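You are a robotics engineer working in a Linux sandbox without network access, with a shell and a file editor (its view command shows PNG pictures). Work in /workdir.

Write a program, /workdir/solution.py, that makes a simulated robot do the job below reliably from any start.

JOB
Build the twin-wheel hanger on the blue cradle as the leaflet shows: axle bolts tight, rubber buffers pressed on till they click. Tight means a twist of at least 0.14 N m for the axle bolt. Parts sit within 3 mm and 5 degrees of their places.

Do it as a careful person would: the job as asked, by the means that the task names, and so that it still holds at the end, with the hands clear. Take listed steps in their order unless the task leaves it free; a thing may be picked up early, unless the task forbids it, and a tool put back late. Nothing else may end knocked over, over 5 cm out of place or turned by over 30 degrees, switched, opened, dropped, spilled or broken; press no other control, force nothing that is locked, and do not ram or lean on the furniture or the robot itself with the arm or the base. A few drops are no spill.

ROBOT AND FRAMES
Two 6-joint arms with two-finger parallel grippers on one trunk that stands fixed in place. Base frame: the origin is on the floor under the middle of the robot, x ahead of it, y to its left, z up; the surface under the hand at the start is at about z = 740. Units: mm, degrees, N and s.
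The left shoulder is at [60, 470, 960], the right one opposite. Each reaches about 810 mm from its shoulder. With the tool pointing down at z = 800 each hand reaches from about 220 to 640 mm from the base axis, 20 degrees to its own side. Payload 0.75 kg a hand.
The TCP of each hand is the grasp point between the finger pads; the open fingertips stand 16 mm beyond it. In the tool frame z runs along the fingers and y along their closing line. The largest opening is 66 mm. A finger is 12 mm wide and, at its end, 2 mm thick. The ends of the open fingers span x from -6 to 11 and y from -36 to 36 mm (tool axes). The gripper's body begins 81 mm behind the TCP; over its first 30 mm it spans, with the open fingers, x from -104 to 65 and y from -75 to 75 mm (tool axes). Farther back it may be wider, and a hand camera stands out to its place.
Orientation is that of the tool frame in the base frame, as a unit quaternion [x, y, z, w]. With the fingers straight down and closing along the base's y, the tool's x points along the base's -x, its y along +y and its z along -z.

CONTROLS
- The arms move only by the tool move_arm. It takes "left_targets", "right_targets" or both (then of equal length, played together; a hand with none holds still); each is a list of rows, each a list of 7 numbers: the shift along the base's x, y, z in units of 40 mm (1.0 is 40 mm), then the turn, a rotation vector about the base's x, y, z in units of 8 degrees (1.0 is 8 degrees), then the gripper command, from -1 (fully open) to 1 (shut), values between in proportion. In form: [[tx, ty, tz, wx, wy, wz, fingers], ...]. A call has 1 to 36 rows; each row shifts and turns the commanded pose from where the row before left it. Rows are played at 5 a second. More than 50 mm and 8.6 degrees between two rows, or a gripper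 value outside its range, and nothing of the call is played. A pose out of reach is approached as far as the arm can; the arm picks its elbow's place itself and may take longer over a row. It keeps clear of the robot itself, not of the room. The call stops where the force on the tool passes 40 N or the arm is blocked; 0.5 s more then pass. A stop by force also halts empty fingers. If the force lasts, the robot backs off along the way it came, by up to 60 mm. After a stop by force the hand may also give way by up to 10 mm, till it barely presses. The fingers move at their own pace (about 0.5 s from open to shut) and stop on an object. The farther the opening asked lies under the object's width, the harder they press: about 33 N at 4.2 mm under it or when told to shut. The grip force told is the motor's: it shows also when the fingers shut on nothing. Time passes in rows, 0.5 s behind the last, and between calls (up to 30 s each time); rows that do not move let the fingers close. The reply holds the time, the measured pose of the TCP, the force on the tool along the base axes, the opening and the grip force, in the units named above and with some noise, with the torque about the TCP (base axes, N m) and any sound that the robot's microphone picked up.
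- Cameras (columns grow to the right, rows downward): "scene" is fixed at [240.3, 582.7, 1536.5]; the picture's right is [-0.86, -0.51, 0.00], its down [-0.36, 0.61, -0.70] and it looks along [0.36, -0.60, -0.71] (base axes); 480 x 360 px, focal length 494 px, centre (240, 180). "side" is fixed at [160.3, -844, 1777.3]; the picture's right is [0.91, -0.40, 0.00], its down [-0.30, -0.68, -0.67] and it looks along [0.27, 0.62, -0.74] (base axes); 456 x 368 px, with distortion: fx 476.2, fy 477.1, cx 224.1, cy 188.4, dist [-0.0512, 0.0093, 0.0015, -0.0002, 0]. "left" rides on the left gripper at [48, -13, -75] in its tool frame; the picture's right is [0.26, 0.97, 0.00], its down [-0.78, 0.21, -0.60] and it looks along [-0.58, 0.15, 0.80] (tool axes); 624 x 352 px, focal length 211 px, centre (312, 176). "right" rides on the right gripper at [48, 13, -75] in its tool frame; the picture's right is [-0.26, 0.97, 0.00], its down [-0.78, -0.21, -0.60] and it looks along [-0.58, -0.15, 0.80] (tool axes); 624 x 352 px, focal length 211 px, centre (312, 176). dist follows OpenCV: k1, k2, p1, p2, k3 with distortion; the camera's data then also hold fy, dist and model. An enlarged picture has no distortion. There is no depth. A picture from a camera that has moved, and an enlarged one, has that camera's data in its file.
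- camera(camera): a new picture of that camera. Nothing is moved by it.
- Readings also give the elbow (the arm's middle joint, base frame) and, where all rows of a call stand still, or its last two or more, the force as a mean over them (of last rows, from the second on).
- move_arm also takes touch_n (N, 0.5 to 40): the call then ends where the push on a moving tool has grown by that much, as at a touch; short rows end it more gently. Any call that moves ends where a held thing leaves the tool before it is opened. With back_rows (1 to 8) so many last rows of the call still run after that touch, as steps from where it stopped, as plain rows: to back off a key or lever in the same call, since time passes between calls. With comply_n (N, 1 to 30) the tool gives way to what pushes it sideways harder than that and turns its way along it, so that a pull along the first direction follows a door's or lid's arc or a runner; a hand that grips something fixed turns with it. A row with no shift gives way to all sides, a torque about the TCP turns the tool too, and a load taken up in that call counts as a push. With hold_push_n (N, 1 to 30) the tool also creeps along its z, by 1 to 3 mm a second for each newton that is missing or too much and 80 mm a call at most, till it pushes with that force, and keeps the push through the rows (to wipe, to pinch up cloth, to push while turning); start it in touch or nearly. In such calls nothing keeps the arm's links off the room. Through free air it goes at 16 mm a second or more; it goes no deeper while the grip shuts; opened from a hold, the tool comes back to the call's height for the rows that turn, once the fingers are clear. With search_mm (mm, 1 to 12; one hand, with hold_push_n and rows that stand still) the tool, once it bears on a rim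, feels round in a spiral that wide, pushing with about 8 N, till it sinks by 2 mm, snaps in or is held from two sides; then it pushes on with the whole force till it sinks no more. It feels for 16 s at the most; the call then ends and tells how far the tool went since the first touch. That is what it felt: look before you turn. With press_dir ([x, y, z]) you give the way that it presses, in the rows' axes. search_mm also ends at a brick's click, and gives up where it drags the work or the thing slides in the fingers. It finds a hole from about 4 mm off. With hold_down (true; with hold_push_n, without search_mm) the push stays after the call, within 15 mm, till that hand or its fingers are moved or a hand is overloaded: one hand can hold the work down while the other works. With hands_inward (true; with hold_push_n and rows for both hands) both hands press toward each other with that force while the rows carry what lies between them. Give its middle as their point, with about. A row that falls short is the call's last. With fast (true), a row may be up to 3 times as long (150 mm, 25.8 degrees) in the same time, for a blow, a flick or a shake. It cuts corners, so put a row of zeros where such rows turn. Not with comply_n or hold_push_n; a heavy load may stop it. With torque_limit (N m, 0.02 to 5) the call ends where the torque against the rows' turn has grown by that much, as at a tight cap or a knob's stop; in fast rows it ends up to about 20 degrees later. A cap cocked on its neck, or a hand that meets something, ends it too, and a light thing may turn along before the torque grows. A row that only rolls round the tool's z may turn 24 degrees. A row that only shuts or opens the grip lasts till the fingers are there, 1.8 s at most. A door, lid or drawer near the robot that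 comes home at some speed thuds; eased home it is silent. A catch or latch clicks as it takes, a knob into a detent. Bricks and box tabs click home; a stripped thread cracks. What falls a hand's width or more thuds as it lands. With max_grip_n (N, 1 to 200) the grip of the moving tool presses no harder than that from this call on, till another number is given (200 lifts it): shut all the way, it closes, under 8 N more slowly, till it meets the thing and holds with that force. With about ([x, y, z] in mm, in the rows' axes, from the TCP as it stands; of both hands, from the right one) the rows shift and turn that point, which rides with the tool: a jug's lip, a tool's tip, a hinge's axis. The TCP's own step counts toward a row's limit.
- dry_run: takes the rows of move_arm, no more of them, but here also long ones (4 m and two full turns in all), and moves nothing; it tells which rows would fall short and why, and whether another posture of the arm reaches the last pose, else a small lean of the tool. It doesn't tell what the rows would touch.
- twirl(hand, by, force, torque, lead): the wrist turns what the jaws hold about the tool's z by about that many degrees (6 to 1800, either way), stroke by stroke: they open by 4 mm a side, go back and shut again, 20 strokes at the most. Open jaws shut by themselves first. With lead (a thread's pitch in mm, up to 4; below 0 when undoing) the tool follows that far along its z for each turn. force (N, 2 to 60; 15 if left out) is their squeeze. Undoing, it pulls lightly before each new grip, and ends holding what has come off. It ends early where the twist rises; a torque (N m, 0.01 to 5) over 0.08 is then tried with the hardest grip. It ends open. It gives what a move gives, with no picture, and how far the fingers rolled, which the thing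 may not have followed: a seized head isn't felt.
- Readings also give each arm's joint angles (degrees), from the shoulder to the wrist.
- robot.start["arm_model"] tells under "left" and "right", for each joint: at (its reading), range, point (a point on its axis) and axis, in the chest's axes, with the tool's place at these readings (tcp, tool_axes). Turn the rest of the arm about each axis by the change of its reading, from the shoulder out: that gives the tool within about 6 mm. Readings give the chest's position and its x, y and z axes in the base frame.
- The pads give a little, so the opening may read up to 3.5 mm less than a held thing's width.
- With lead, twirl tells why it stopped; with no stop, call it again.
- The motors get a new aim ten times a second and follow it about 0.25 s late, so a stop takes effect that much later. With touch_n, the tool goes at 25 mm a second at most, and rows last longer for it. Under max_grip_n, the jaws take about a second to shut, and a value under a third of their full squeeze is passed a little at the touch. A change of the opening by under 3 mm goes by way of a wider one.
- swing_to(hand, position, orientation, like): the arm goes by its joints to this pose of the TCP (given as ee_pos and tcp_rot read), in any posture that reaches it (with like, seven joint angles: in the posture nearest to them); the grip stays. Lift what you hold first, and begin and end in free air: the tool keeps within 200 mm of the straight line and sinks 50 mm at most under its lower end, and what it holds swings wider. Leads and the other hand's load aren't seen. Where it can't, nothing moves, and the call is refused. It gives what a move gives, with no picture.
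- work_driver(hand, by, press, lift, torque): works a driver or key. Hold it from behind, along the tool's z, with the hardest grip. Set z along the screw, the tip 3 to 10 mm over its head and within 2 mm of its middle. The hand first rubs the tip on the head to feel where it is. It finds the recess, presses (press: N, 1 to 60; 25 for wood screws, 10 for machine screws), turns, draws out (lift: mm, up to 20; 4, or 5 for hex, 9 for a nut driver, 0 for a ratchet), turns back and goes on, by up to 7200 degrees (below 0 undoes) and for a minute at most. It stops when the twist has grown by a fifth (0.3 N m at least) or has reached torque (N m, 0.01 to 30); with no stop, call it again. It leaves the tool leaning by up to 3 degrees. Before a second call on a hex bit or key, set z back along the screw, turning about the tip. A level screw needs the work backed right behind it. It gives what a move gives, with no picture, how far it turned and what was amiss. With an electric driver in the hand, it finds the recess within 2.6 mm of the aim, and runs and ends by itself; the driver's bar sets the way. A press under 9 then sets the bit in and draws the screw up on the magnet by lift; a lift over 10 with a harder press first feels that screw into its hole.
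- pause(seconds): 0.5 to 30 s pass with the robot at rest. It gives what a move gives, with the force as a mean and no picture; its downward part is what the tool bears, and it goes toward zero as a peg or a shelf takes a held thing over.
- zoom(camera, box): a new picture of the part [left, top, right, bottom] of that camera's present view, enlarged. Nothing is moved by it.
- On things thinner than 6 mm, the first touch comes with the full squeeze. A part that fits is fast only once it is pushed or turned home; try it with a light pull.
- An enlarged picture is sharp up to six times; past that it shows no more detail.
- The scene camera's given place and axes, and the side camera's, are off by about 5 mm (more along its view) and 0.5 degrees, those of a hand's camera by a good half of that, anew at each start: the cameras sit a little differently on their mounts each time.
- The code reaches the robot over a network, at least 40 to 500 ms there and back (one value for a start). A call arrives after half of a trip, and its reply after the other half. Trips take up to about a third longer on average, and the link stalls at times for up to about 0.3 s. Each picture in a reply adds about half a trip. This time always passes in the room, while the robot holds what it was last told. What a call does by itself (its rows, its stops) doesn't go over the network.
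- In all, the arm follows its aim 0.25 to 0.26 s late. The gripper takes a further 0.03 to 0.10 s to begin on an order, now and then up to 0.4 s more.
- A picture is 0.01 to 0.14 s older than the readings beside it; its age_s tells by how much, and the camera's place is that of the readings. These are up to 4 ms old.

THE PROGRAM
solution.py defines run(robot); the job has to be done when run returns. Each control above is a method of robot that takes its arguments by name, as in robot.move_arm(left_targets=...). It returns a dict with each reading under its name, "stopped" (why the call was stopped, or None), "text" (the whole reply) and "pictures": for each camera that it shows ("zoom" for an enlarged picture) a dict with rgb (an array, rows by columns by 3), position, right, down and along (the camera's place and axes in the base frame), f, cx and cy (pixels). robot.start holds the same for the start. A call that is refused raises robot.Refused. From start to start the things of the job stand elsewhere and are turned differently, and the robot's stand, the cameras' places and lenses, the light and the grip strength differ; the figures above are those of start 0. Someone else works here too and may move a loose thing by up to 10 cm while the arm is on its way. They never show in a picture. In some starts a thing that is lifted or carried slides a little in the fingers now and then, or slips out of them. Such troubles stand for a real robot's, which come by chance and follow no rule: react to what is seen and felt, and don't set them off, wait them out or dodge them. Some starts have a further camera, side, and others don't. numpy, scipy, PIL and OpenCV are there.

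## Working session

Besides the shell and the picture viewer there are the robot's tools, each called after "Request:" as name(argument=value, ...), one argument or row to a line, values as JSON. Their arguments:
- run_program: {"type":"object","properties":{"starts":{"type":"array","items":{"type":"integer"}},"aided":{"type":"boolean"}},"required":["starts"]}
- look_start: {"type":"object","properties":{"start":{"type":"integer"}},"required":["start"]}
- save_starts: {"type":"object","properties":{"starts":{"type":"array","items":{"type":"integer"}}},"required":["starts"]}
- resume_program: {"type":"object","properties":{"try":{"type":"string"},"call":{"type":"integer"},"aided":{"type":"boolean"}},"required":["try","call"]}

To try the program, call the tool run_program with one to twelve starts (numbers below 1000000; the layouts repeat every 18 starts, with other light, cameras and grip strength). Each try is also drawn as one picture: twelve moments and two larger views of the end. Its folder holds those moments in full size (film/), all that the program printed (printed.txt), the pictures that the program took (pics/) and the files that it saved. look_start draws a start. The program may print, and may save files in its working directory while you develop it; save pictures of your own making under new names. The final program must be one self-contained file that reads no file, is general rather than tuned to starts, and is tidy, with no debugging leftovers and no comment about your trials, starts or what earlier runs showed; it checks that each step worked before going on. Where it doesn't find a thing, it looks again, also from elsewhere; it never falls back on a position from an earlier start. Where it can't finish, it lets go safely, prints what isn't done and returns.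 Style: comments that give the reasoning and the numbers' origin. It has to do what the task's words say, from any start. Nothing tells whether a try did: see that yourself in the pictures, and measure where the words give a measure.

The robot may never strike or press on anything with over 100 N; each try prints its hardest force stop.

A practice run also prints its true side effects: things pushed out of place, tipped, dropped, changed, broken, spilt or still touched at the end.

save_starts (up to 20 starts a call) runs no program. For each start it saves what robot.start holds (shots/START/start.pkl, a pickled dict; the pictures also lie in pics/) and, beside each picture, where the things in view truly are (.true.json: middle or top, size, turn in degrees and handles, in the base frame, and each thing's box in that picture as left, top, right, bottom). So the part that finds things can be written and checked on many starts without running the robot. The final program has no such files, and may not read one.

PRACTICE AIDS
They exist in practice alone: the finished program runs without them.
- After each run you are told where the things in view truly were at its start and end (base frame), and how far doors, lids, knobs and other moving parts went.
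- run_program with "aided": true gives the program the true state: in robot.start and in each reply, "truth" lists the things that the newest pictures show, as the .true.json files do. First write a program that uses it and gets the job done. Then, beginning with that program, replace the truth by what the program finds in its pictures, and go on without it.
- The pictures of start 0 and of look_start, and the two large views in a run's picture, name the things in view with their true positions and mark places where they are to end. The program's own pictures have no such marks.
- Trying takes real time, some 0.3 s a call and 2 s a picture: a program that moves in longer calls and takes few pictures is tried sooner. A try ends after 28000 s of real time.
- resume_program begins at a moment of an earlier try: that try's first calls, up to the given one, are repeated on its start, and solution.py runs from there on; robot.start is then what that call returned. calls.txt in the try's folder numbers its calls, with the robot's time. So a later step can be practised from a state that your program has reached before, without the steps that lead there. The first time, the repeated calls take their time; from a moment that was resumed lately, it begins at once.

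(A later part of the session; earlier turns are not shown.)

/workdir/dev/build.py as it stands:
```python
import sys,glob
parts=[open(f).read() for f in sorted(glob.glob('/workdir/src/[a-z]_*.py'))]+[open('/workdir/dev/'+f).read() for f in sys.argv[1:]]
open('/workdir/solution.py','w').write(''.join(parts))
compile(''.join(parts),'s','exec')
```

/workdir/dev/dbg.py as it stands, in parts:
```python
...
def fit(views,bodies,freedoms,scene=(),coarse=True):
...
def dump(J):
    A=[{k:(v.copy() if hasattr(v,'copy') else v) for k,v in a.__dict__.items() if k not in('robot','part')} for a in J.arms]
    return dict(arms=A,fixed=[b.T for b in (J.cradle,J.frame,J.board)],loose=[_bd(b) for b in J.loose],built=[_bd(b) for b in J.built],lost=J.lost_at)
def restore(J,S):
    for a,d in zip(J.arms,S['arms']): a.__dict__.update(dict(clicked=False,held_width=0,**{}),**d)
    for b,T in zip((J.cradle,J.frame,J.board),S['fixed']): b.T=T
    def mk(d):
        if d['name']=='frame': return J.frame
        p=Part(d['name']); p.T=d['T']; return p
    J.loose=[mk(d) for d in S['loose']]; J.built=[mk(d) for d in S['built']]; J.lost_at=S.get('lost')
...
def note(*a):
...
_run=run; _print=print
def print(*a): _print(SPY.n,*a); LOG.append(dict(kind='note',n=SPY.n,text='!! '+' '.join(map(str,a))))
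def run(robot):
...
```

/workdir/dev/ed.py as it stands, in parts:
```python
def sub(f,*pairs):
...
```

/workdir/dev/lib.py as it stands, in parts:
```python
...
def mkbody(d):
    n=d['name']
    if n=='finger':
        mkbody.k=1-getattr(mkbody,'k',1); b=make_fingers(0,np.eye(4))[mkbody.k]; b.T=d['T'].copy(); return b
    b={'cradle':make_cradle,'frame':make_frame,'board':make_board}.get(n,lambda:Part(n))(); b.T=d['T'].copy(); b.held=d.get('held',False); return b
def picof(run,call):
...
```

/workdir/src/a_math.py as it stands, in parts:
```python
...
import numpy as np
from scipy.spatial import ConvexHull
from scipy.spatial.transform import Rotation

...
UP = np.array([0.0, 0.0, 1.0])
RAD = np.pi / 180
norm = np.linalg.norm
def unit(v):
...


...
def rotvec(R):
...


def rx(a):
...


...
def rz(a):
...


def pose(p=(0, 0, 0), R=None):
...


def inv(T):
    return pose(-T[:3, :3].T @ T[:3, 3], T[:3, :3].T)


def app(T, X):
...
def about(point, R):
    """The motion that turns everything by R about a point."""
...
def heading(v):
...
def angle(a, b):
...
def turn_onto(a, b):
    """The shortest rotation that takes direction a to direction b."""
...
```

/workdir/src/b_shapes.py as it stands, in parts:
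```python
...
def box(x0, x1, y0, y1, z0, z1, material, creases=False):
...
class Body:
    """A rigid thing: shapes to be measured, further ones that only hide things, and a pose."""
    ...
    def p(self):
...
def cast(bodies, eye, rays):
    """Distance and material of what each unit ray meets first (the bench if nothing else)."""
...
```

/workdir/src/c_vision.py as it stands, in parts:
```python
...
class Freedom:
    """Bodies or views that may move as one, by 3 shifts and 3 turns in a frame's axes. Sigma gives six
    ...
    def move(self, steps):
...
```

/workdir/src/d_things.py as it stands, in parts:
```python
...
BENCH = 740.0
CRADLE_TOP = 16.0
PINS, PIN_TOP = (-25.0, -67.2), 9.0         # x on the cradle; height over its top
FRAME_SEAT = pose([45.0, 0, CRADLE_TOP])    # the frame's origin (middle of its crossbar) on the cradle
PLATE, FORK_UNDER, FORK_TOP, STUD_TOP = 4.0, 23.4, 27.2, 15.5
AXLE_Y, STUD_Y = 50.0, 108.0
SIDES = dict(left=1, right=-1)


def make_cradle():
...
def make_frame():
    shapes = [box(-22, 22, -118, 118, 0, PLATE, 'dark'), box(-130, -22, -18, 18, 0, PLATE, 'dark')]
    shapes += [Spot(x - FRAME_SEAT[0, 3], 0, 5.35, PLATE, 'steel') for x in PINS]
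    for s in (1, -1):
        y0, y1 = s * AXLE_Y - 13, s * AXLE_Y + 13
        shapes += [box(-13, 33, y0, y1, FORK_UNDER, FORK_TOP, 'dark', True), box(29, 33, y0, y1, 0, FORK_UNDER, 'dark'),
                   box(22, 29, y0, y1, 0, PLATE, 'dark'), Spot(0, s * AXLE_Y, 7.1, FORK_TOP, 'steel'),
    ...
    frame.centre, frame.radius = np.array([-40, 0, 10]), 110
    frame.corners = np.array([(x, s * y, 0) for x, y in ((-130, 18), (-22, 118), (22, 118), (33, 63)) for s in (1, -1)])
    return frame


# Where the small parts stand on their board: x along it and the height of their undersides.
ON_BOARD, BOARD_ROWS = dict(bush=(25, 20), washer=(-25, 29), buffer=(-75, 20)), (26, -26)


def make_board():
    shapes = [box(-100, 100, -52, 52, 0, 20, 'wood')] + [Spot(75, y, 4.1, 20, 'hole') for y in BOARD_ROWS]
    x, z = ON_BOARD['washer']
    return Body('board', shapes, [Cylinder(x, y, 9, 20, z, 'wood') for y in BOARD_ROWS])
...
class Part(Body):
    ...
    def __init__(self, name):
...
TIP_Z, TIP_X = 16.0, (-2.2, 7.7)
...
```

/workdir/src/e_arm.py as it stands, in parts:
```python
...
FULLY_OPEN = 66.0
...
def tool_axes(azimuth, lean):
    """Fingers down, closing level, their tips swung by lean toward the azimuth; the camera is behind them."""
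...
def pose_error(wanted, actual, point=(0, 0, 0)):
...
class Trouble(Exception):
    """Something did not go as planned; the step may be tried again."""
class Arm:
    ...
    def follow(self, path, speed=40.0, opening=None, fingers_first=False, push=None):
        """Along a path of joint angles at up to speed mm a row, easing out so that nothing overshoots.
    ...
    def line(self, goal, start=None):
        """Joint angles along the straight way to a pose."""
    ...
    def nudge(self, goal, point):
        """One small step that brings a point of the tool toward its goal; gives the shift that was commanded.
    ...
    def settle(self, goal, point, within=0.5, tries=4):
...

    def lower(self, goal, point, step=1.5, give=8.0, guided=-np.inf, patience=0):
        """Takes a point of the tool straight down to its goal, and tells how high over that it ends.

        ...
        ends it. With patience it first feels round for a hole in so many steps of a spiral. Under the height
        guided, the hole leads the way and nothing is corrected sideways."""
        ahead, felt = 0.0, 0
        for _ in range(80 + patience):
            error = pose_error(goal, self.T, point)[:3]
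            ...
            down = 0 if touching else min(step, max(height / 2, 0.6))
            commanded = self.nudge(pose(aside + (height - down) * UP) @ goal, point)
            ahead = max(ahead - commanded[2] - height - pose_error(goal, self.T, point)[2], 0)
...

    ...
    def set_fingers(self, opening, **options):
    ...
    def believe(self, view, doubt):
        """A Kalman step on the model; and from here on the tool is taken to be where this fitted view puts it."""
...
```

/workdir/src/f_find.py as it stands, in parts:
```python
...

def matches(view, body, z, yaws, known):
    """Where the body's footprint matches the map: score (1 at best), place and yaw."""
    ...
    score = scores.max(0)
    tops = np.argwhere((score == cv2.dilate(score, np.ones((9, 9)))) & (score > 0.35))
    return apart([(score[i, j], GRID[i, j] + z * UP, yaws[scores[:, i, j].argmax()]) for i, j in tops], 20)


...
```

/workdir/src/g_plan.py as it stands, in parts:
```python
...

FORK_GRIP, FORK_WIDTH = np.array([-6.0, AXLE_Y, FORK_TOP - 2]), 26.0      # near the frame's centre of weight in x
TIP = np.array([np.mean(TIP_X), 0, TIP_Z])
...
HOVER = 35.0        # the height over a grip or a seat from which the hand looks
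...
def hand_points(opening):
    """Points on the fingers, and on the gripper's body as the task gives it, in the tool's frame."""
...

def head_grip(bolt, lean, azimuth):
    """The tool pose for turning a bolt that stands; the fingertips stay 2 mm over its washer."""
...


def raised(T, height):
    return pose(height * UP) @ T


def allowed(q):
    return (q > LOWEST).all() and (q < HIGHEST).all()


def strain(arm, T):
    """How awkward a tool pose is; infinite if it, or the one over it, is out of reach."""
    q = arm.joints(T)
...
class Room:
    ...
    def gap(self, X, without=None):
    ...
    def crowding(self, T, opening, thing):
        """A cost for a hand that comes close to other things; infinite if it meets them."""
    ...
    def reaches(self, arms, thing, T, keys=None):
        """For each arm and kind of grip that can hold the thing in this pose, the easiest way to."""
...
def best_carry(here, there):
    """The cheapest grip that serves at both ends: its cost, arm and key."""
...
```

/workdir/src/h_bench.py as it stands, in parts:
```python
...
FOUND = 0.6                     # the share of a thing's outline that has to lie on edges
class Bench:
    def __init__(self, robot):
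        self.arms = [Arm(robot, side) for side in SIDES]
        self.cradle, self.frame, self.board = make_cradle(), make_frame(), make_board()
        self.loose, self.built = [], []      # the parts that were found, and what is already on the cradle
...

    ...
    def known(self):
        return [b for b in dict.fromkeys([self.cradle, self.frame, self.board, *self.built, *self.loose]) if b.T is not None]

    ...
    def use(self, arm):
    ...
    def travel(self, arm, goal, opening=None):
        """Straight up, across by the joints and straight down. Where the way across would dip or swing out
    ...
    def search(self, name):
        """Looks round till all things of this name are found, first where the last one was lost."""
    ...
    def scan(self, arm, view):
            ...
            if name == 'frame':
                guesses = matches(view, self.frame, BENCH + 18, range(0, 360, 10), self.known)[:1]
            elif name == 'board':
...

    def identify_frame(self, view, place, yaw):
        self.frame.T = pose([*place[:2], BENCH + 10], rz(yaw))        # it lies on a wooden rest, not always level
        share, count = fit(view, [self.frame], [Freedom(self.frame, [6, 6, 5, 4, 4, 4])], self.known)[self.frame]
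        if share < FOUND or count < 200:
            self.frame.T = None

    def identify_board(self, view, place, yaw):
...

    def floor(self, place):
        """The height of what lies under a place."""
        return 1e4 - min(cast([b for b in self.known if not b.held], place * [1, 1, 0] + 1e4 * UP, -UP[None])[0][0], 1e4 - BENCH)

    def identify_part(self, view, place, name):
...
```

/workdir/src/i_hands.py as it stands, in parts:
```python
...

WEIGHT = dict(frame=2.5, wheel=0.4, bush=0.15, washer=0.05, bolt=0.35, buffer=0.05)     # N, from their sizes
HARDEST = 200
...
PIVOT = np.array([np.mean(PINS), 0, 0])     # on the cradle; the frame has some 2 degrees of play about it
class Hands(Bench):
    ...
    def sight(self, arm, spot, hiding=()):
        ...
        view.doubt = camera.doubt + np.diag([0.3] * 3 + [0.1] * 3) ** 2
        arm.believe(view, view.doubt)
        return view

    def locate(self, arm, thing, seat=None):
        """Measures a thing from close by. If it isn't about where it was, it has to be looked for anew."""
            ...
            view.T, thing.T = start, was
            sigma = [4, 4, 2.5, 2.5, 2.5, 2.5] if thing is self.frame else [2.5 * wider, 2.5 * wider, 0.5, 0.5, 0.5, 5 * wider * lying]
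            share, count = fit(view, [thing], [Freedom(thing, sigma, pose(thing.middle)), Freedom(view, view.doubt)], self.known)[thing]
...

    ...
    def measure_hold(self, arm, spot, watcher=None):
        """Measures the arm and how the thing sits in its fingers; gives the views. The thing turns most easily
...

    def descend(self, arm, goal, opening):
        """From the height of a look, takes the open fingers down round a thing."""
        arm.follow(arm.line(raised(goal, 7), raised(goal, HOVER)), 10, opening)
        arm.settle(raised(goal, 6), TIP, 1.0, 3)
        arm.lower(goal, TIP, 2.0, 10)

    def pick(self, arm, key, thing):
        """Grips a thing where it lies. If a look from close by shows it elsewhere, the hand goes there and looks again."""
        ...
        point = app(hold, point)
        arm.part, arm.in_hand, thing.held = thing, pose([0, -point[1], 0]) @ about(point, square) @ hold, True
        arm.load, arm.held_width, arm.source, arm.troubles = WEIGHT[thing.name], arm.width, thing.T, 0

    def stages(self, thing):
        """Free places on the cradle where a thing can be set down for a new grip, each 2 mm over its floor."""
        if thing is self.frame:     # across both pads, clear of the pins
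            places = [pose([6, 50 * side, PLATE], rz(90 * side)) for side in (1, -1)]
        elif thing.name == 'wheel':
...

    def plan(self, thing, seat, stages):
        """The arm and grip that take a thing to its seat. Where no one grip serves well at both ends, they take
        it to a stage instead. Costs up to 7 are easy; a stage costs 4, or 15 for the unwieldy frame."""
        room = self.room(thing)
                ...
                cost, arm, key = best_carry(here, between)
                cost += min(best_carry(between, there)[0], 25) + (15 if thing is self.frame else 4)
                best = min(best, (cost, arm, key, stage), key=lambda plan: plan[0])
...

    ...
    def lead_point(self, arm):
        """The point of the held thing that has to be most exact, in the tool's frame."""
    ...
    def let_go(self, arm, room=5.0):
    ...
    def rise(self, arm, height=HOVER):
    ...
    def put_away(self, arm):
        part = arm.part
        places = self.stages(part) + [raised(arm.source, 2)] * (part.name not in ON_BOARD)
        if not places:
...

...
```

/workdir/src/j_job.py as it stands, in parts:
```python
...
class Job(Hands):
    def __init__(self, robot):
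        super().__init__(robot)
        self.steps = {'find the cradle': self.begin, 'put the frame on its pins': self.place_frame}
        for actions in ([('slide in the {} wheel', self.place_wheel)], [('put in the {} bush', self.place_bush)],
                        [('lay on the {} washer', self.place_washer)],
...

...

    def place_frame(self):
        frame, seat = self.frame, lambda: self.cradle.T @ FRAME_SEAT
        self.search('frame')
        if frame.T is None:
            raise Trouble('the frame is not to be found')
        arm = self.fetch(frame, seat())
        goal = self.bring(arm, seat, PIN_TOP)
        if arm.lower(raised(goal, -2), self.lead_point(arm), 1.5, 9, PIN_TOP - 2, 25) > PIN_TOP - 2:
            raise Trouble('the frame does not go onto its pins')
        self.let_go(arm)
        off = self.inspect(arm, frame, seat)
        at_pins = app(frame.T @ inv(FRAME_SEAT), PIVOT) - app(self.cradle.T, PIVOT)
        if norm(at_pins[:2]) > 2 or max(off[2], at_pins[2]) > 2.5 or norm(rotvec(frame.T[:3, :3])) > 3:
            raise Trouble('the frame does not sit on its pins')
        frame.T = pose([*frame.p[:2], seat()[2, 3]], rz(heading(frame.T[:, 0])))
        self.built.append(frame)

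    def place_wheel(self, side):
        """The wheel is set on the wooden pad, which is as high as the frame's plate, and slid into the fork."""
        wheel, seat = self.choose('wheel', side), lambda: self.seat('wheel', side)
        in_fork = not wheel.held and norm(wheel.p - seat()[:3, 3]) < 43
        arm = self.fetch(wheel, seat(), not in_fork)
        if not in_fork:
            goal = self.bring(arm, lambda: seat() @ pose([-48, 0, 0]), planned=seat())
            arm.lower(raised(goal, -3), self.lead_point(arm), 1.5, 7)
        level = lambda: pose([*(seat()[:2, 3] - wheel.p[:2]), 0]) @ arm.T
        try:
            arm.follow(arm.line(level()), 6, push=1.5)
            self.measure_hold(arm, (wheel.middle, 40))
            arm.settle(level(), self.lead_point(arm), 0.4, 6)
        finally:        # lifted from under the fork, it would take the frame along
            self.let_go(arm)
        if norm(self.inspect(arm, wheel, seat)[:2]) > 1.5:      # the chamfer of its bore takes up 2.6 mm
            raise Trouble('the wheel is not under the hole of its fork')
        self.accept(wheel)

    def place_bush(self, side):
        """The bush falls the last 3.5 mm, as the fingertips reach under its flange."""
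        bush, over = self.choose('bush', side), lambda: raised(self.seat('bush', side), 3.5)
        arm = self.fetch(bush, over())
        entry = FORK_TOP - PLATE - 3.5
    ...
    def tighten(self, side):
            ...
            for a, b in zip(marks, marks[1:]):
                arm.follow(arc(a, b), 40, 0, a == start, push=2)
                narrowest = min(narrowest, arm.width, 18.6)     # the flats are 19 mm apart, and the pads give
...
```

View /workdir/dev/m.png

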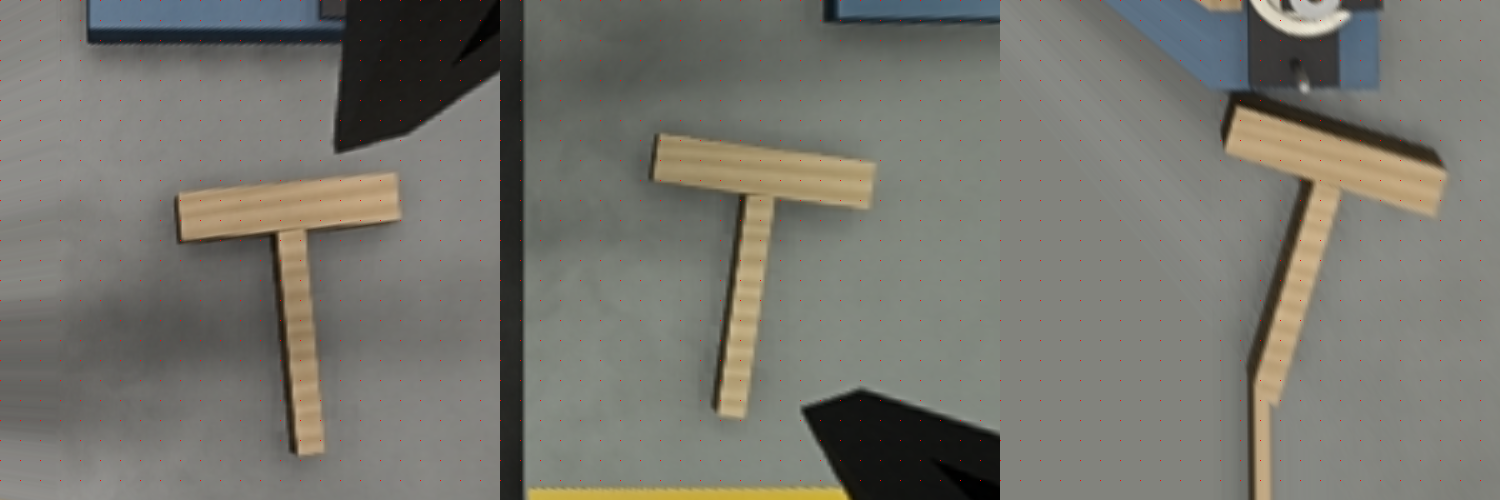

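```bash
cd /workdir && cp -r src /tmp/src_bak_0400 && cat dev/ed.py && cat > /tmp/e.py <<'E'
import sys; sys.path.insert(0,'/workdir/dev')
from ed import *
sub('a_math.py',"from scipy.spatial import ConvexHull\n","from scipy.optimize import linprog\nfrom scipy.spatial import ConvexHull\n")
sub('d_things.py',"""for s in (1, -1)])
    return frame
""","""for s in (1, -1)])
    frame.underside = np.array([(x, y, 0) for x0, x1, half in ((-22, 22, 118), (-130, -22, 18))
                                for x in np.linspace(x0, x1, (x1 - x0) // 7 + 2) for y in np.linspace(-half, half, half // 4 + 2)])
    return frame


def make_rest():
    \"\"\"The wooden T that the frame starts on. Its sides lie in shadow, so only its top is measured.\"\"\"
    bars = (44.5, 68.5, -55, 55), (-68.5, 44.5, -7, 7)
    return Body('rest', [box(*bar, 11.9, 12, 'wood', True) for bar in bars], [box(*bar, 0, 11.9, 'wood') for bar in bars])
""")
sub('f_find.py',"def matches(view, body, z, yaws, known):","def matches(view, body, z, yaws, known, least=0.35):","& (score > 0.35))","& (score > least))")
sub('e_arm.py',"guided=-np.inf, patience=0):","guided=-np.inf, patience=0, way=None):",
"""        guided, the hole leads the way and nothing is corrected sideways.\"\"\"
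        ahead, felt = 0.0, 0
""","""        guided, the hole leads the way and nothing is corrected sideways. A way gives the pose for each height.\"\"\"
        ahead, felt, way = 0.0, 0, way or partial(raised, goal)
""","self.nudge(pose(aside + (height - down) * UP) @ goal, point)","self.nudge(pose(aside) @ way(height - down), point)")
sub('g_plan.py','''def raised(T, height):
    return pose(height * UP) @ T


''','',
'''def head_grip(''','''def tail_grip(lean):
    """The tool's pose on the frame for lifting it. The frame weighs 4.7 N and twists out of a weak grip anywhere
    but next to its centre of weight: at the root of the tail, with the fingers' steeper edges bearing on the
    crossbar and ending 2 mm under it."""
    R = tool_axes(180, -lean)
    return pose([-22, 0, -2] - R @ [TIP_X[1], 0, TIP_Z], R)


def head_grip(''')
sub('a_math.py','''def inv(T):''','''def raised(T, height):
    return pose(height * UP) @ T


def level(T, z):
    """The same place and heading, lying level at a height."""
    return pose([*T[:2, 3], z], rz(heading(T[:, 0])))


def inv(T):''')
sub('h_bench.py',"self.cradle, self.frame, self.board = make_cradle(), make_frame(), make_board()","self.cradle, self.frame, self.rest, self.board = make_cradle(), make_frame(), make_rest(), make_board()",
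"[self.cradle, self.frame, self.board, *self.built, *self.loose]","[self.cradle, self.frame, self.rest, self.board, *self.built, *self.loose]",
"range(0, 360, 10), self.known)[:1]","range(0, 360, 10), [])[:1]",
"""        self.frame.T = pose([*place[:2], BENCH + 10], rz(yaw))        # it lies on a wooden rest, not always level
        share, count = fit(view, [self.frame], [Freedom(self.frame, [6, 6, 5, 4, 4, 4])], self.known)[self.frame]
        if share < FOUND or count < 200:
            self.frame.T = None
""","""        \"\"\"Finds the frame, which need not lie level, and what shows of the wooden rest under it.\"\"\"
        self.rest.T, guess = None, self.frame_at_rest(pose(place, rz(yaw)))
        self.frame.T = raised(guess, max(BENCH + 9 - guess[2, 3], 0))
        share, count = fit(view, [self.frame], [Freedom(self.frame, [6, 6, 5, 4, 4, 4])], self.known)[self.frame]
        if share < FOUND or count < 200:
            self.frame.T = None
            return
        for _, place, yaw in matches(view, self.rest, BENCH + 12, range(0, 360, 5), self.known, 0.2):
            if self.rest.T is None and norm(place - self.frame.middle) < 200:
                self.rest.T = pose([*place[:2], BENCH], rz(yaw))
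        self.measure_rest(view)

    def measure_rest(self, view):
        if self.rest.T is not None:
            fit(view, [self.rest], [Freedom(self.rest, [3, 3, 0, 0, 0, 2.5])], self.known)
""",
"""    def floor(self, place):
        \"\"\"The height of what lies under a place.\"\"\"
        return 1e4 - min(cast([b for b in self.known if not b.held], place * [1, 1, 0] + 1e4 * UP, -UP[None])[0][0], 1e4 - BENCH)
""","""    def floor(self, places, without=None):
        \"\"\"The height of what lies under each place.\"\"\"
        eye = np.mean(np.atleast_2d(places), axis=0) + 1e5 * UP
        rays = unit(np.atleast_2d(places) - eye)
        depth = cast([b for b in self.known if not b.held and b is not without], eye, rays)[0]
        return np.maximum(eye[2] + depth * rays[:, 2], BENCH).reshape(np.shape(places)[:-1])

    def frame_at_rest(self, T):
        \"\"\"How the frame comes to lie at a place: with its centre of weight as low as what is under it allows.\"\"\"
        T, points = level(T, BENCH), self.frame.underside
        heights = self.floor(app(T, points), self.frame) - BENCH
        z, *slope = linprog([1, *FRAME_WEIGHT_AT], -np.c_[np.ones(len(points)), points[:, :2]], -heights, bounds=(None, None)).x
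        return raised(T, z) @ pose(R=turn_onto(UP, [-slope[0], -slope[1], 1]))
""")
sub('d_things.py',"AXLE_Y, STUD_Y = 50.0, 108.0\n","AXLE_Y, STUD_Y = 50.0, 108.0\nFRAME_WEIGHT_AT = (-12.0, 0.0)              # from the sizes of its plates\n")
sub('g_plan.py',"26.0      # near the frame's centre of weight in x","26.0")
sub('i_hands.py',"WEIGHT = dict(frame=2.5,","WEIGHT = dict(frame=4.7,",
"sigma = [4, 4, 2.5, 2.5, 2.5, 2.5] if thing is self.frame else","sigma = wider * np.r_[3, 3, 2, 2, 2, 2] if thing is self.frame else",
"""                arm.believe(view, view.doubt)
                return
""","""                arm.believe(view, view.doubt)
                return view
""",
'''    def descend(self, arm, goal, opening):
        """From the height of a look, takes the open fingers down round a thing."""
        arm.follow(arm.line(raised(goal, 7), raised(goal, HOVER)), 10, opening)
        arm.settle(raised(goal, 6), TIP, 1.0, 3)
        arm.lower(goal, TIP, 2.0, 10)
''','''    def descend(self, arm, goal, opening, over=6.0):
        """From the height of a look, takes the open fingers down round a thing; the last stretch goes by feel.
        Tells how far they stay short."""
        arm.follow(arm.line(raised(goal, over + 1), raised(goal, HOVER)), 10, opening)
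        arm.settle(raised(goal, over), TIP, 1.0, 3)
        return arm.lower(goal, TIP, 2.0, 10)

    def take_hold(self, arm, thing, in_hand):
        arm.part, arm.in_hand, thing.held = thing, in_hand, True
        arm.load, arm.held_width, arm.source, arm.troubles = WEIGHT[thing.name], arm.width, thing.T, 0
''',
"""        arm.part, arm.in_hand, thing.held = thing, pose([0, -point[1], 0]) @ about(point, square) @ hold, True
        arm.load, arm.held_width, arm.source, arm.troubles = WEIGHT[thing.name], arm.width, thing.T, 0
""","""        self.take_hold(arm, thing, pose([0, -point[1], 0]) @ about(point, square) @ hold)
""",
"""        if thing is self.frame:     # across both pads, clear of the pins
            places = [pose([6, 50 * side, PLATE], rz(90 * side)) for side in (1, -1)]""","""        if thing is self.frame:     # on both pads, with its tail beside the pins
            places = [pose([17, 55 * side, PLATE]) for side in (1, -1)]""",
"Costs up to 7 are easy; a stage costs 4, or 15 for the unwieldy frame.","Costs up to 7 are easy; a stage costs 4.",
" + (15 if thing is self.frame else 4)"," + 4",
"[raised(arm.source, 2)] * (part.name not in ON_BOARD)","[raised(arm.source, 2)] * (part.name in ('wheel', 'bolt'))")
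s=open('/workdir/src/j_job.py').read()
a=s.index("    def place_frame(self):"); b=s.index("    def place_wheel(")
s=s[:a]+'''    def place_frame(self):
        """The frame is lifted onto the cradle by its tail. That grip has neither the reach nor the room to set
        it on the pins, so it is wheeled there by a fork."""
        frame, seat = self.frame, self.cradle.T @ FRAME_SEAT
        for _ in range(7):
            self.search('frame')
            if frame.T is None:
                raise Trouble('the frame is not to be found')
            at_pins = app(frame.T @ inv(FRAME_SEAT), PIVOT) - app(self.cradle.T, PIVOT)
            note('frame', frame.p - seat[:3, 3], rotvec(frame.T[:3, :3]), at_pins)
            if frame.held:
                self.put_away(next(arm for arm in self.arms if arm.part))
            elif norm(at_pins[:2]) < 2 and max(frame.p[2] - seat[2, 3], at_pins[2]) < 2.5 and norm(rotvec(frame.T[:3, :3])) < 3:
                frame.T = level(frame.T, seat[2, 3])
                self.built.append(frame)
                return
            elif self.floor(app(frame.T, [*FRAME_WEIGHT_AT, 0]), frame) > seat[2, 3] - 1:
                self.wheel_frame(seat, True)
            elif self.plan_lift(frame.T, 1.5):
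                self.lift_frame()
            else:
                self.wheel_frame(self.place_to_lift_from(), False)
        raise Trouble('the frame does not get onto its pins')

    def plan_lift(self, T, gap):
        """The easiest arm and grip to take the frame from a pose to the cradle, with this gap round the fingers."""
        room, options = self.room(self.frame), []
        for grip in map(tail_grip, (15, 20, 25, 30)):
            sweep = [app(T @ pose([-back, 0, 0]) @ grip, hand_points(opening)[0]) for back, opening in ((6, 46), (0, 46), (0, 38))]
            if room.gap(np.vstack(sweep), self.frame) > gap and all(norm(app(T @ grip, TIP) - spot) > 10 for spot in self.obstacles):
                options += [(strain(arm, T @ grip) + room.crowding(T @ grip, 46, self.frame) + strain(arm, stage @ grip), arm, grip)
                            for arm in self.arms for stage in self.stages(self.frame)]
        best = min(options, key=lambda option: option[0], default=[np.inf])
        return best[1:] if best[0] < 20 else None

    def place_to_lift_from(self):
        """The nearest pose on the wooden rest that leaves room for the fingers under the tail."""
        steps = np.r_[np.arange(-36, 37, 6), np.arange(48, 200, 16), -np.arange(48, 200, 16)]
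        for x, y, turn in sorted(product(steps, steps, (0, 15, -15, 30, -30)), key=lambda move: norm(move[:2]) + 2 * abs(move[2])):
            T = level(self.frame.T, BENCH) @ pose([x, y, 0]) @ about([-30, 0, 0], rz(turn))
            if 11 < self.floor(app(T, self.frame.underside), self.frame).max() - BENCH < 13:      # on the rest and on nothing else
                T = self.frame_at_rest(T)
                if self.plan_lift(T, 4):
                    note('shift', x, y, turn)
                    return T
        raise Trouble('there is no way to get the fingers under the frame')

    def lift_frame(self):
        frame, over = self.frame, None
        for _ in range(3):
            plan = self.plan_lift(frame.T, 1.5)
            if not plan:
                return
            arm, grip = plan
            behind = frame.T @ pose([-5, 0, 0]) @ grip
            if over is not None and arm is over[0] and (abs(pose_error(behind, over[1])) < 11).all():
                break
            over = arm, behind
            self.use(arm)
            self.travel(arm, raised(behind, HOVER + 15), FULLY_OPEN)
            self.measure_rest(self.locate(arm, frame))
        note('lift', arm.side[0], round(angle(grip[:3, 2], -UP)))
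        if self.descend(arm, behind, 46, 14) > 2:
            self.obstacles.append(app(frame.T @ grip, TIP))
            raise Trouble('the fingers do not get down beside the tail of the frame')
        # The fingers push the frame ahead of them, before and after they have centred it, to be sure of the touch.
        for ahead in (2.5, 4.5):
            arm.set_fingers(41)
            for _ in range(3):
                arm.nudge(frame.T @ pose([ahead, 0, 0]) @ grip, TIP)
            arm.set_fingers(0, max_grip_n=HARDEST)
        frame.T, start = arm.T @ inv(grip), arm.T
        if not 33 < arm.width < 38:
            raise Trouble('the grip on the frame failed')
        self.take_hold(arm, frame, inv(grip))
        try:
            self.rise(arm, 14)
            self.measure_hold(arm, (frame.middle, frame.radius))
            note('hold', pose_error(inv(arm.in_hand), grip, TIP))
            if norm(rotvec((arm.in_hand @ grip)[:3, :3])) > 5:
                raise Trouble('the frame tips in the fingers')
        except Trouble:
            arm.follow(arm.line(start), 4, push=0)
            self.let_go(arm)
            arm.follow(arm.line(behind), 4, push=0)
            raise

    def wheel_frame(self, goal, onto_pins):
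        """Moves the frame like a barrow: a fork is lifted, and the far end of the crossbar slides along, so that
        the grip bears no twist. A tilt of 8 degrees takes the tail 5 mm over the pins."""
        frame, room = self.frame, self.room(self.frame)
        here = room.reaches(self.arms, frame, frame.T)
        cost, arm, key = best_carry(here, room.reaches(self.arms, frame, goal))
        if cost > 20:       # half the turn, for now
            goal, onto_pins = self.frame_at_rest(goal @ pose(R=rz(heading((inv(goal) @ frame.T)[:, 0]) / 2))), False
            cost, arm, key = best_carry(here, room.reaches(self.arms, frame, goal))
        if arm is None:
            raise Trouble('the frame is out of reach')
        note('wheel', arm.side[0], key, round(cost, 1))
        self.pick(arm, key, frame)
        side, floor = key[1][0], BENCH + CRADLE_TOP * (self.floor(goal[:3, 3], frame) > BENCH + CRADLE_TOP - 1)

        def tilted(T, height):
            return level(T, floor) @ about([0, -118 * side, 0], rx(side * height / 118 / RAD)) @ inv(arm.in_hand)

        try:
            arm.load *= 0.7
            up = tilted(frame.T, 17)
            arm.follow([*arm.line(up), *arm.line(tilted(goal, 17), up)], 8, push=0)
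            if onto_pins:
                for height in (17, 13):
                    self.measure_hold(arm, (frame.middle, frame.radius))
                    arm.settle(tilted(goal, height - 1), self.lead_point(arm), 0.6, 5)
                left = arm.lower(tilted(goal, -2), self.lead_point(arm), 1.5, 10, PIN_TOP - 3, 25, lambda height: tilted(goal, height - 2))
                note('left', round(left, 1))
            else:
                arm.follow(arm.line(goal @ inv(arm.in_hand)), 5, push=arm.load)
        finally:
            self.let_go(arm)
        self.rise(arm)
        frame.T = goal
        self.measure_rest(self.locate(arm, frame))

'''+s[b:]
s=s.replace("        super().__init__(robot)\n","        super().__init__(robot)\n        self.obstacles = []     # where the fingertips met something that was not seen\n")
s=s.replace("level = lambda: pose([*(seat()","centred = lambda: pose([*(seat()").replace("arm.line(level())","arm.line(centred())").replace("arm.settle(level(),","arm.settle(centred(),")
s=s.replace("40, 0, a == start, push=2)","40, 0, bool(a == start), push=2)")
open('/workdir/src/j_job.py','w').write(s)
sub('../dev/dbg.py',"for b in (J.cradle,J.frame,J.board)],","for b in (J.cradle,J.frame,J.board,J.rest)],","zip((J.cradle,J.frame,J.board),","zip((J.cradle,J.frame,J.board,J.rest),")
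sub('../dev/lib.py',"'board':make_board}","'board':make_board,'rest':make_rest}")
E
python3 /tmp/e.py && grep -n "def raised" src/*.py
```

```text
def sub(f,*pairs):
    f='/workdir/'+f; s=open(f).read()
    for a,b in zip(pairs[::2],pairs[1::2]):
        assert s.count(a)==1,(f,a,s.count(a)); s=s.replace(a,b)
    open(f,'w').write(s)
def between(f,a,b,new):
    f='/workdir/'+f; s=open(f).read(); i=s.index(a); j=s.index(b,i) if b else len(s)
    open(f,'w').write(s[:i]+new+s[j:])Traceback (most recent call last):
  File "/tmp/e.py", line 3, in <module>
    sub('a_math.py',"from scipy.spatial import ConvexHull\n","from scipy.optimize import linprog\nfrom scipy.spatial import ConvexHull\n")
    ~~~^^^^^^^^^^^^^^^^^^^^^^^^^^^^^^^^^^^^^^^^^^^^^^^^^^^^^^^^^^^^^^^^^^^^^^^^^^^^^^^^^^^^^^^^^^^^^^^^^^^^^^^^^^^^^^^^^^^^^^^^^^^^^^^^^^^
  File "/workdir/dev/ed.py", line 2, in sub
    f='/workdir/'+f; s=open(f).read()
                       ~~~~^^^
FileNotFoundError: [Errno 2] No such file or directory: '/workdir/a_math.py'
```

```bash
cd /workdir && sed -i "s#f='/workdir/'+f;#f='/workdir/src/'+f;#" dev/ed.py && python3 /tmp/e.py && python3 - <<'E'
import sys; sys.path.insert(0,'/workdir/dev')
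from ed import *
sub('j_job.py',"""        except Trouble:
            arm.follow(arm.line(start), 4, push=0)""","""        except Trouble:
            arm.in_hand = inv(grip)
            arm.follow(arm.line(start), 4, push=0)""")
sub('../dev/dbg.py',"def print(*a): _print(SPY.n,*a);","def print(*a): _print(SPY.n,*[str(x).replace('; the commanded pose is now the measured one','')[:(50 if str(x).startswith('Not done') else 130)] for x in a]);")
E
cat >> dev/dbg.py <<'E'
def upto(robot,last):
    global Job
    J=Job(robot); K=list(J.steps); J.steps={k:J.steps[k] for k in K[:K.index(last)+1]}; Job=lambda r:J; _run(robot)
E
echo "def dev(robot): upto(robot,'put the frame on its pins')" > dev/x.py; python3 dev/build.py dbg.py x.py; python3 -m pyflakes solution.py 2>/dev/null | head
```

```text
(no output)
```

Request:
run_program(
  starts=[111,123,114,108],
)

```text
start 111: the program ran to its end; ended at 2151 s after 2472 calls; force stops 0; side effects: none; picture: runs/025_start111/film.png
truly, at the start (base frame, mm): hanger frame middle [494.0, 213.0, 766.0], turned -18.0 degrees; nylon wheel middle [313.0, 0.0, 749.0], turned -154.0 degrees; brass bush middle [508.0, -252.0, 773.0], turned -93.0 degrees; axle washer middle [458.0, -249.0, 770.0], turned -93.0 degrees; nylon wheel middle [309.0, -369.0, 749.0], turned -146.0 degrees; brass bush middle [505.0, -304.0, 773.0], turned -93.0 degrees; axle washer middle [455.0, -301.0, 770.0], turned -93.0 degrees; axle bolt middle [494.0, -192.0, 747.0], turned -95.0 degrees; rubber buffer middle [408.0, -246.0, 769.0], turned -93.0 degrees; axle bolt middle [608.0, -166.0, 747.0], turned 102.0 degrees; rubber buffer middle [405.0, -298.0, 769.0], turned -93.0 degrees; coil spring middle [345.0,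 -480.0, 751.0], turned -95.0 degrees; nylon guide middle [435.0, -445.0, 753.0], turned -84.0 degrees; nylon guide middle [425.0, -505.0, 753.0], turned -98.0 degrees; axle board middle [481.0, -277.0, 756.0], turned -93.0 degrees; latch plate middle [545.0, -485.0, 749.0], turned -87.0 degrees
truly, at the end (base frame, mm): hanger frame middle [488.0, -44.0, 778.0], turned -91.0 degrees; nylon wheel middle [313.0, 0.0, 749.0], turned -154.0 degrees; brass bush middle [508.0, -252.0, 773.0], turned -93.0 degrees; axle washer middle [458.0, -249.0, 770.0], turned -93.0 degrees; nylon wheel middle [309.0, -369.0, 749.0], turned -146.0 degrees; brass bush middle [505.0, -304.0, 773.0], turned -93.0 degrees; axle washer middle [455.0, -301.0, 770.0], turned -93.0 degrees; axle bolt middle [494.0, -192.0, 747.0], turned -95.0 degrees; rubber buffer middle [408.0, -246.0, 769.0], turned -93.0 degrees; axle bolt middle [608.0, -166.0, 747.0], turned 102.0 degrees; rubber buffer middle [405.0, -298.0, 769.0], turned -93.0 degrees; coil spring middle [345.0, -480.0, 751.0], turned -95.0 degrees; anti-jump disc middle [345.0, 480.0, 749.0], turned -90.0 degrees; anti-jump disc middle [360.0, 400.0, 749.0], turned -90.0 degrees; nylon guide middle [425.0, -505.0, 753.0], turned -98.0 degrees; nylon guide middle [435.0, -445.0, 753.0], turned -84.0 degrees
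302 put the frame on its pins: the frame does not get onto its pins
685 put the frame on its pins: the frame does not get onto its pins
1058 put the frame on its pins: the frame does not get onto its pins
1417 put the frame on its pins: the frame does not get onto its pins
1791 put the frame on its pins: the frame does not get onto its pins
2148 put the frame on its pins: the frame does not get onto its pins
2461 put the frame on its pins: the right arm was stopped in row 9 (right hand): the held thing left the tool
2472 Not done: put the frame on its pins
2472 calls 2472 sim 2151 real 3115

start 123: the program ran to its end; ended at 1075 s after 1048 calls; force stops 0; side effects: none; picture: runs/025_start123/film.png
truly, at the start (base frame, mm): hanger frame middle [407.0, 387.0, 766.0], turned 166.0 degrees; nylon wheel middle [360.0, 197.0, 749.0], turned -56.0 degrees; brass bush middle [559.0, -100.0, 773.0], turned -90.0 degrees; axle washer middle [509.0, -100.0, 770.0], turned -90.0 degrees; nylon wheel middle [377.0, -208.0, 749.0], turned 105.0 degrees; brass bush middle [560.0, -152.0, 773.0], turned -90.0 degrees; axle washer middle [510.0, -152.0, 770.0], turned -90.0 degrees; axle bolt middle [418.0, -34.0, 747.0], turned -78.0 degrees; rubber buffer middle [459.0, -100.0, 769.0], turned -90.0 degrees; axle bolt middle [347.0, 13.0, 747.0], turned 173.0 degrees; rubber buffer middle [460.0, -152.0, 769.0], turned -90.0 degrees; coil spring middle [345.0, -330.0, 751.0], turned -95.0 degrees; nylon guide middle [435.0, -295.0, 753.0], turned -84.0 degrees; axle board middle [535.0, -126.0, 756.0], turned -90.0 degrees; frame rest middle [367.0, 376.0, 746.0], turned -173.0 degrees; nylon guide middle [425.0, -355.0, 753.0], turned -98.0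 degrees
truly, at the end (base frame, mm): hanger frame middle [487.0, 99.0, 770.0], turned -91.0 degrees; nylon wheel middle [360.0, 197.0, 749.0], turned -56.0 degrees; brass bush middle [559.0, -100.0, 773.0], turned -90.0 degrees; axle washer middle [509.0, -100.0, 770.0], turned -90.0 degrees; nylon wheel middle [377.0, -208.0, 749.0], turned 105.0 degrees; brass bush middle [560.0, -152.0, 773.0], turned -90.0 degrees; axle washer middle [510.0, -152.0, 770.0], turned -90.0 degrees; axle bolt middle [418.0, -34.0, 747.0], turned -78.0 degrees; rubber buffer middle [459.0, -100.0, 769.0], turned -90.0 degrees; axle bolt middle [347.0, 13.0, 747.0], turned 173.0 degrees; rubber buffer middle [460.0, -152.0, 769.0], turned -90.0 degrees; latch bar middle [345.0, -530.0, 746.0], turned -88.0 degrees; frame rest middle [364.0, 376.0, 746.0], turned -173.0 degrees; anti-jump disc middle [360.0, 550.0, 749.0], turned -90.0 degrees; wax pot middle [460.0, 535.0, 763.0], turned -90.0 degrees; coil spring middle [345.0, -330.0, 751.0], turned -95.0 degrees
342 put the frame on its pins: the frame does not get onto its pins
680 put the frame on its pins: the frame does not get onto its pins
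1041 put the frame on its pins: the frame does not get onto its pins
1048 The hanger is built.
1048 calls 1048 sim 1074 real 1588

start 114: the program ran to its end; ended at 1417 s after 981 calls; force stops 0; side effects: none; picture: runs/025_start114/film.png
truly, at the start (base frame, mm): hanger frame middle [525.0, 257.0, 766.0], turned 94.0 degrees; nylon wheel middle [381.0, -158.0, 749.0], turned 8.0 degrees; brass bush middle [566.0, -193.0, 773.0], turned -91.0 degrees; axle washer middle [516.0, -192.0, 770.0], turned -91.0 degrees; nylon wheel middle [373.0, -260.0, 749.0], turned 69.0 degrees; brass bush middle [565.0, -245.0, 773.0], turned -91.0 degrees; axle washer middle [515.0, -244.0, 770.0], turned -91.0 degrees; axle bolt middle [676.0, -91.0, 747.0], turned -32.0 degrees; rubber buffer middle [466.0, -192.0, 769.0], turned -91.0 degrees; axle bolt middle [660.0, -342.0, 747.0], turned -106.0 degrees; rubber buffer middle [465.0, -244.0, 769.0], turned -91.0 degrees; coil spring middle [395.0, -430.0, 751.0], turned -95.0 degrees; nylon guide middle [485.0, -395.0, 753.0], turned -84.0 degrees; nylon guide middle [475.0, -455.0, 753.0], turned -98.0 degrees; axle board middle [541.0, -218.0, 756.0], turned -91.0 degrees; frame rest middle [496.0, 258.0, 746.0], turned -158.0 degrees
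truly, at the end (base frame, mm): hanger frame middle [537.0, 3.0, 776.0], turned -83.0 degrees; nylon wheel middle [381.0, -158.0, 749.0], turned 8.0 degrees; brass bush middle [566.0, -193.0, 773.0], turned -91.0 degrees; axle washer middle [516.0, -192.0, 770.0], turned -91.0 degrees; nylon wheel middle [373.0, -260.0, 749.0], turned 69.0 degrees; brass bush middle [565.0, -245.0, 773.0], turned -91.0 degrees; axle washer middle [515.0, -244.0, 770.0], turned -91.0 degrees; axle bolt middle [676.0, -91.0, 747.0], turned -32.0 degrees; rubber buffer middle [466.0, -192.0, 769.0], turned -91.0 degrees; axle bolt middle [660.0, -342.0, 747.0], turned -106.0 degrees; rubber buffer middle [465.0, -244.0, 769.0], turned -91.0 degrees; coil spring middle [395.0, -430.0, 751.0], turned -95.0 degrees; anti-jump disc middle [410.0, 450.0, 749.0], turned -90.0 degrees; anti-jump disc middle [395.0, 530.0, 749.0], turned -90.0 degrees; nylon guide middle [475.0, -455.0, 753.0], turned -98.0 degrees; nylon guide middle [485.0, -395.0, 753.0], turned -84.0 degrees
57 put the frame on its pins: the fingers do not get down beside the tail of the frame
96 put the frame on its pins: the fingers do not get down beside the tail of the frame
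133 put the frame on its pins: the fingers do not get down beside the tail of the frame
175 put the frame on its pins: the fingers do not get down beside the tail of the frame
268 put the frame on its pins: the frame tips in the fingers
551 put the frame on its pins: the frame does not get onto its pins
970 put the frame on its pins: the frame does not get onto its pins
981 Not done: put the frame on its pins
981 calls 981 sim 1416 real 1743

start 108: the program ran to its end; ended at 2938 s after 2842 calls; force stops 0; side effects: none; picture: runs/025_start108/film.png
truly, at the start (base frame, mm): hanger frame middle [592.0, 225.0, 767.0], turned -76.0 degrees; nylon wheel middle [421.0, 29.0, 749.0], turned 155.0 degrees; brass bush middle [598.0, -167.0, 773.0], turned -84.0 degrees; axle washer middle [548.0, -172.0, 770.0], turned -84.0 degrees; nylon wheel middle [410.0, -346.0, 749.0], turned 171.0 degrees; brass bush middle [603.0, -219.0, 773.0], turned -84.0 degrees; axle washer middle [553.0, -224.0, 770.0], turned -84.0 degrees; axle bolt middle [581.0, -300.0, 747.0], turned -135.0 degrees; rubber buffer middle [498.0, -177.0, 769.0], turned -84.0 degrees; axle bolt middle [407.0, -231.0, 747.0], turned -14.0 degrees; rubber buffer middle [503.0, -229.0, 769.0], turned -84.0 degrees; coil spring middle [395.0, -430.0, 751.0], turned -95.0 degrees; nylon guide middle [485.0, -395.0, 753.0], turned -84.0 degrees; axle board middle [575.0, -195.0, 756.0], turned -84.0 degrees; nylon guide middle [475.0, -455.0, 753.0], turned -98.0 degrees
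truly, at the end (base frame, mm): hanger frame middle [537.0, 3.0, 776.0], turned -83.0 degrees; nylon wheel middle [421.0, 29.0, 749.0], turned 155.0 degrees; brass bush middle [598.0, -167.0, 773.0], turned -84.0 degrees; axle washer middle [548.0, -172.0, 770.0], turned -84.0 degrees; nylon wheel middle [410.0, -346.0, 749.0], turned 171.0 degrees; brass bush middle [603.0, -219.0, 773.0], turned -84.0 degrees; axle washer middle [553.0, -224.0, 770.0], turned -84.0 degrees; axle bolt middle [581.0, -300.0, 747.0], turned -135.0 degrees; rubber buffer middle [498.0, -177.0, 769.0], turned -84.0 degrees; axle bolt middle [407.0, -231.0, 747.0], turned -14.0 degrees; rubber buffer middle [503.0, -229.0, 769.0], turned -84.0 degrees; coil spring middle [395.0, -430.0, 751.0], turned -95.0 degrees; anti-jump disc middle [410.0, 450.0, 749.0], turned -90.0 degrees; anti-jump disc middle [395.0, 530.0, 749.0], turned -90.0 degrees; nylon guide middle [475.0, -455.0, 753.0], turned -98.0 degrees; nylon guide middle [485.0, -395.0, 753.0], turned -84.0 degrees
342 put the frame on its pins: the frame does not get onto its pins
778 put the frame on its pins: the frame does not get onto its pins
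1191 put the frame on its pins: the frame does not get onto its pins
1569 put the frame on its pins: the frame does not get onto its pins
1973 put the frame on its pins: the frame does not get onto its pins
2400 put the frame on its pins: the frame does not get onto its pins
2831 put the frame on its pins: the frame does not get onto its pins
2842 Not done: put the frame on its pins
2842 calls 2842 sim 2937 real 4300
```

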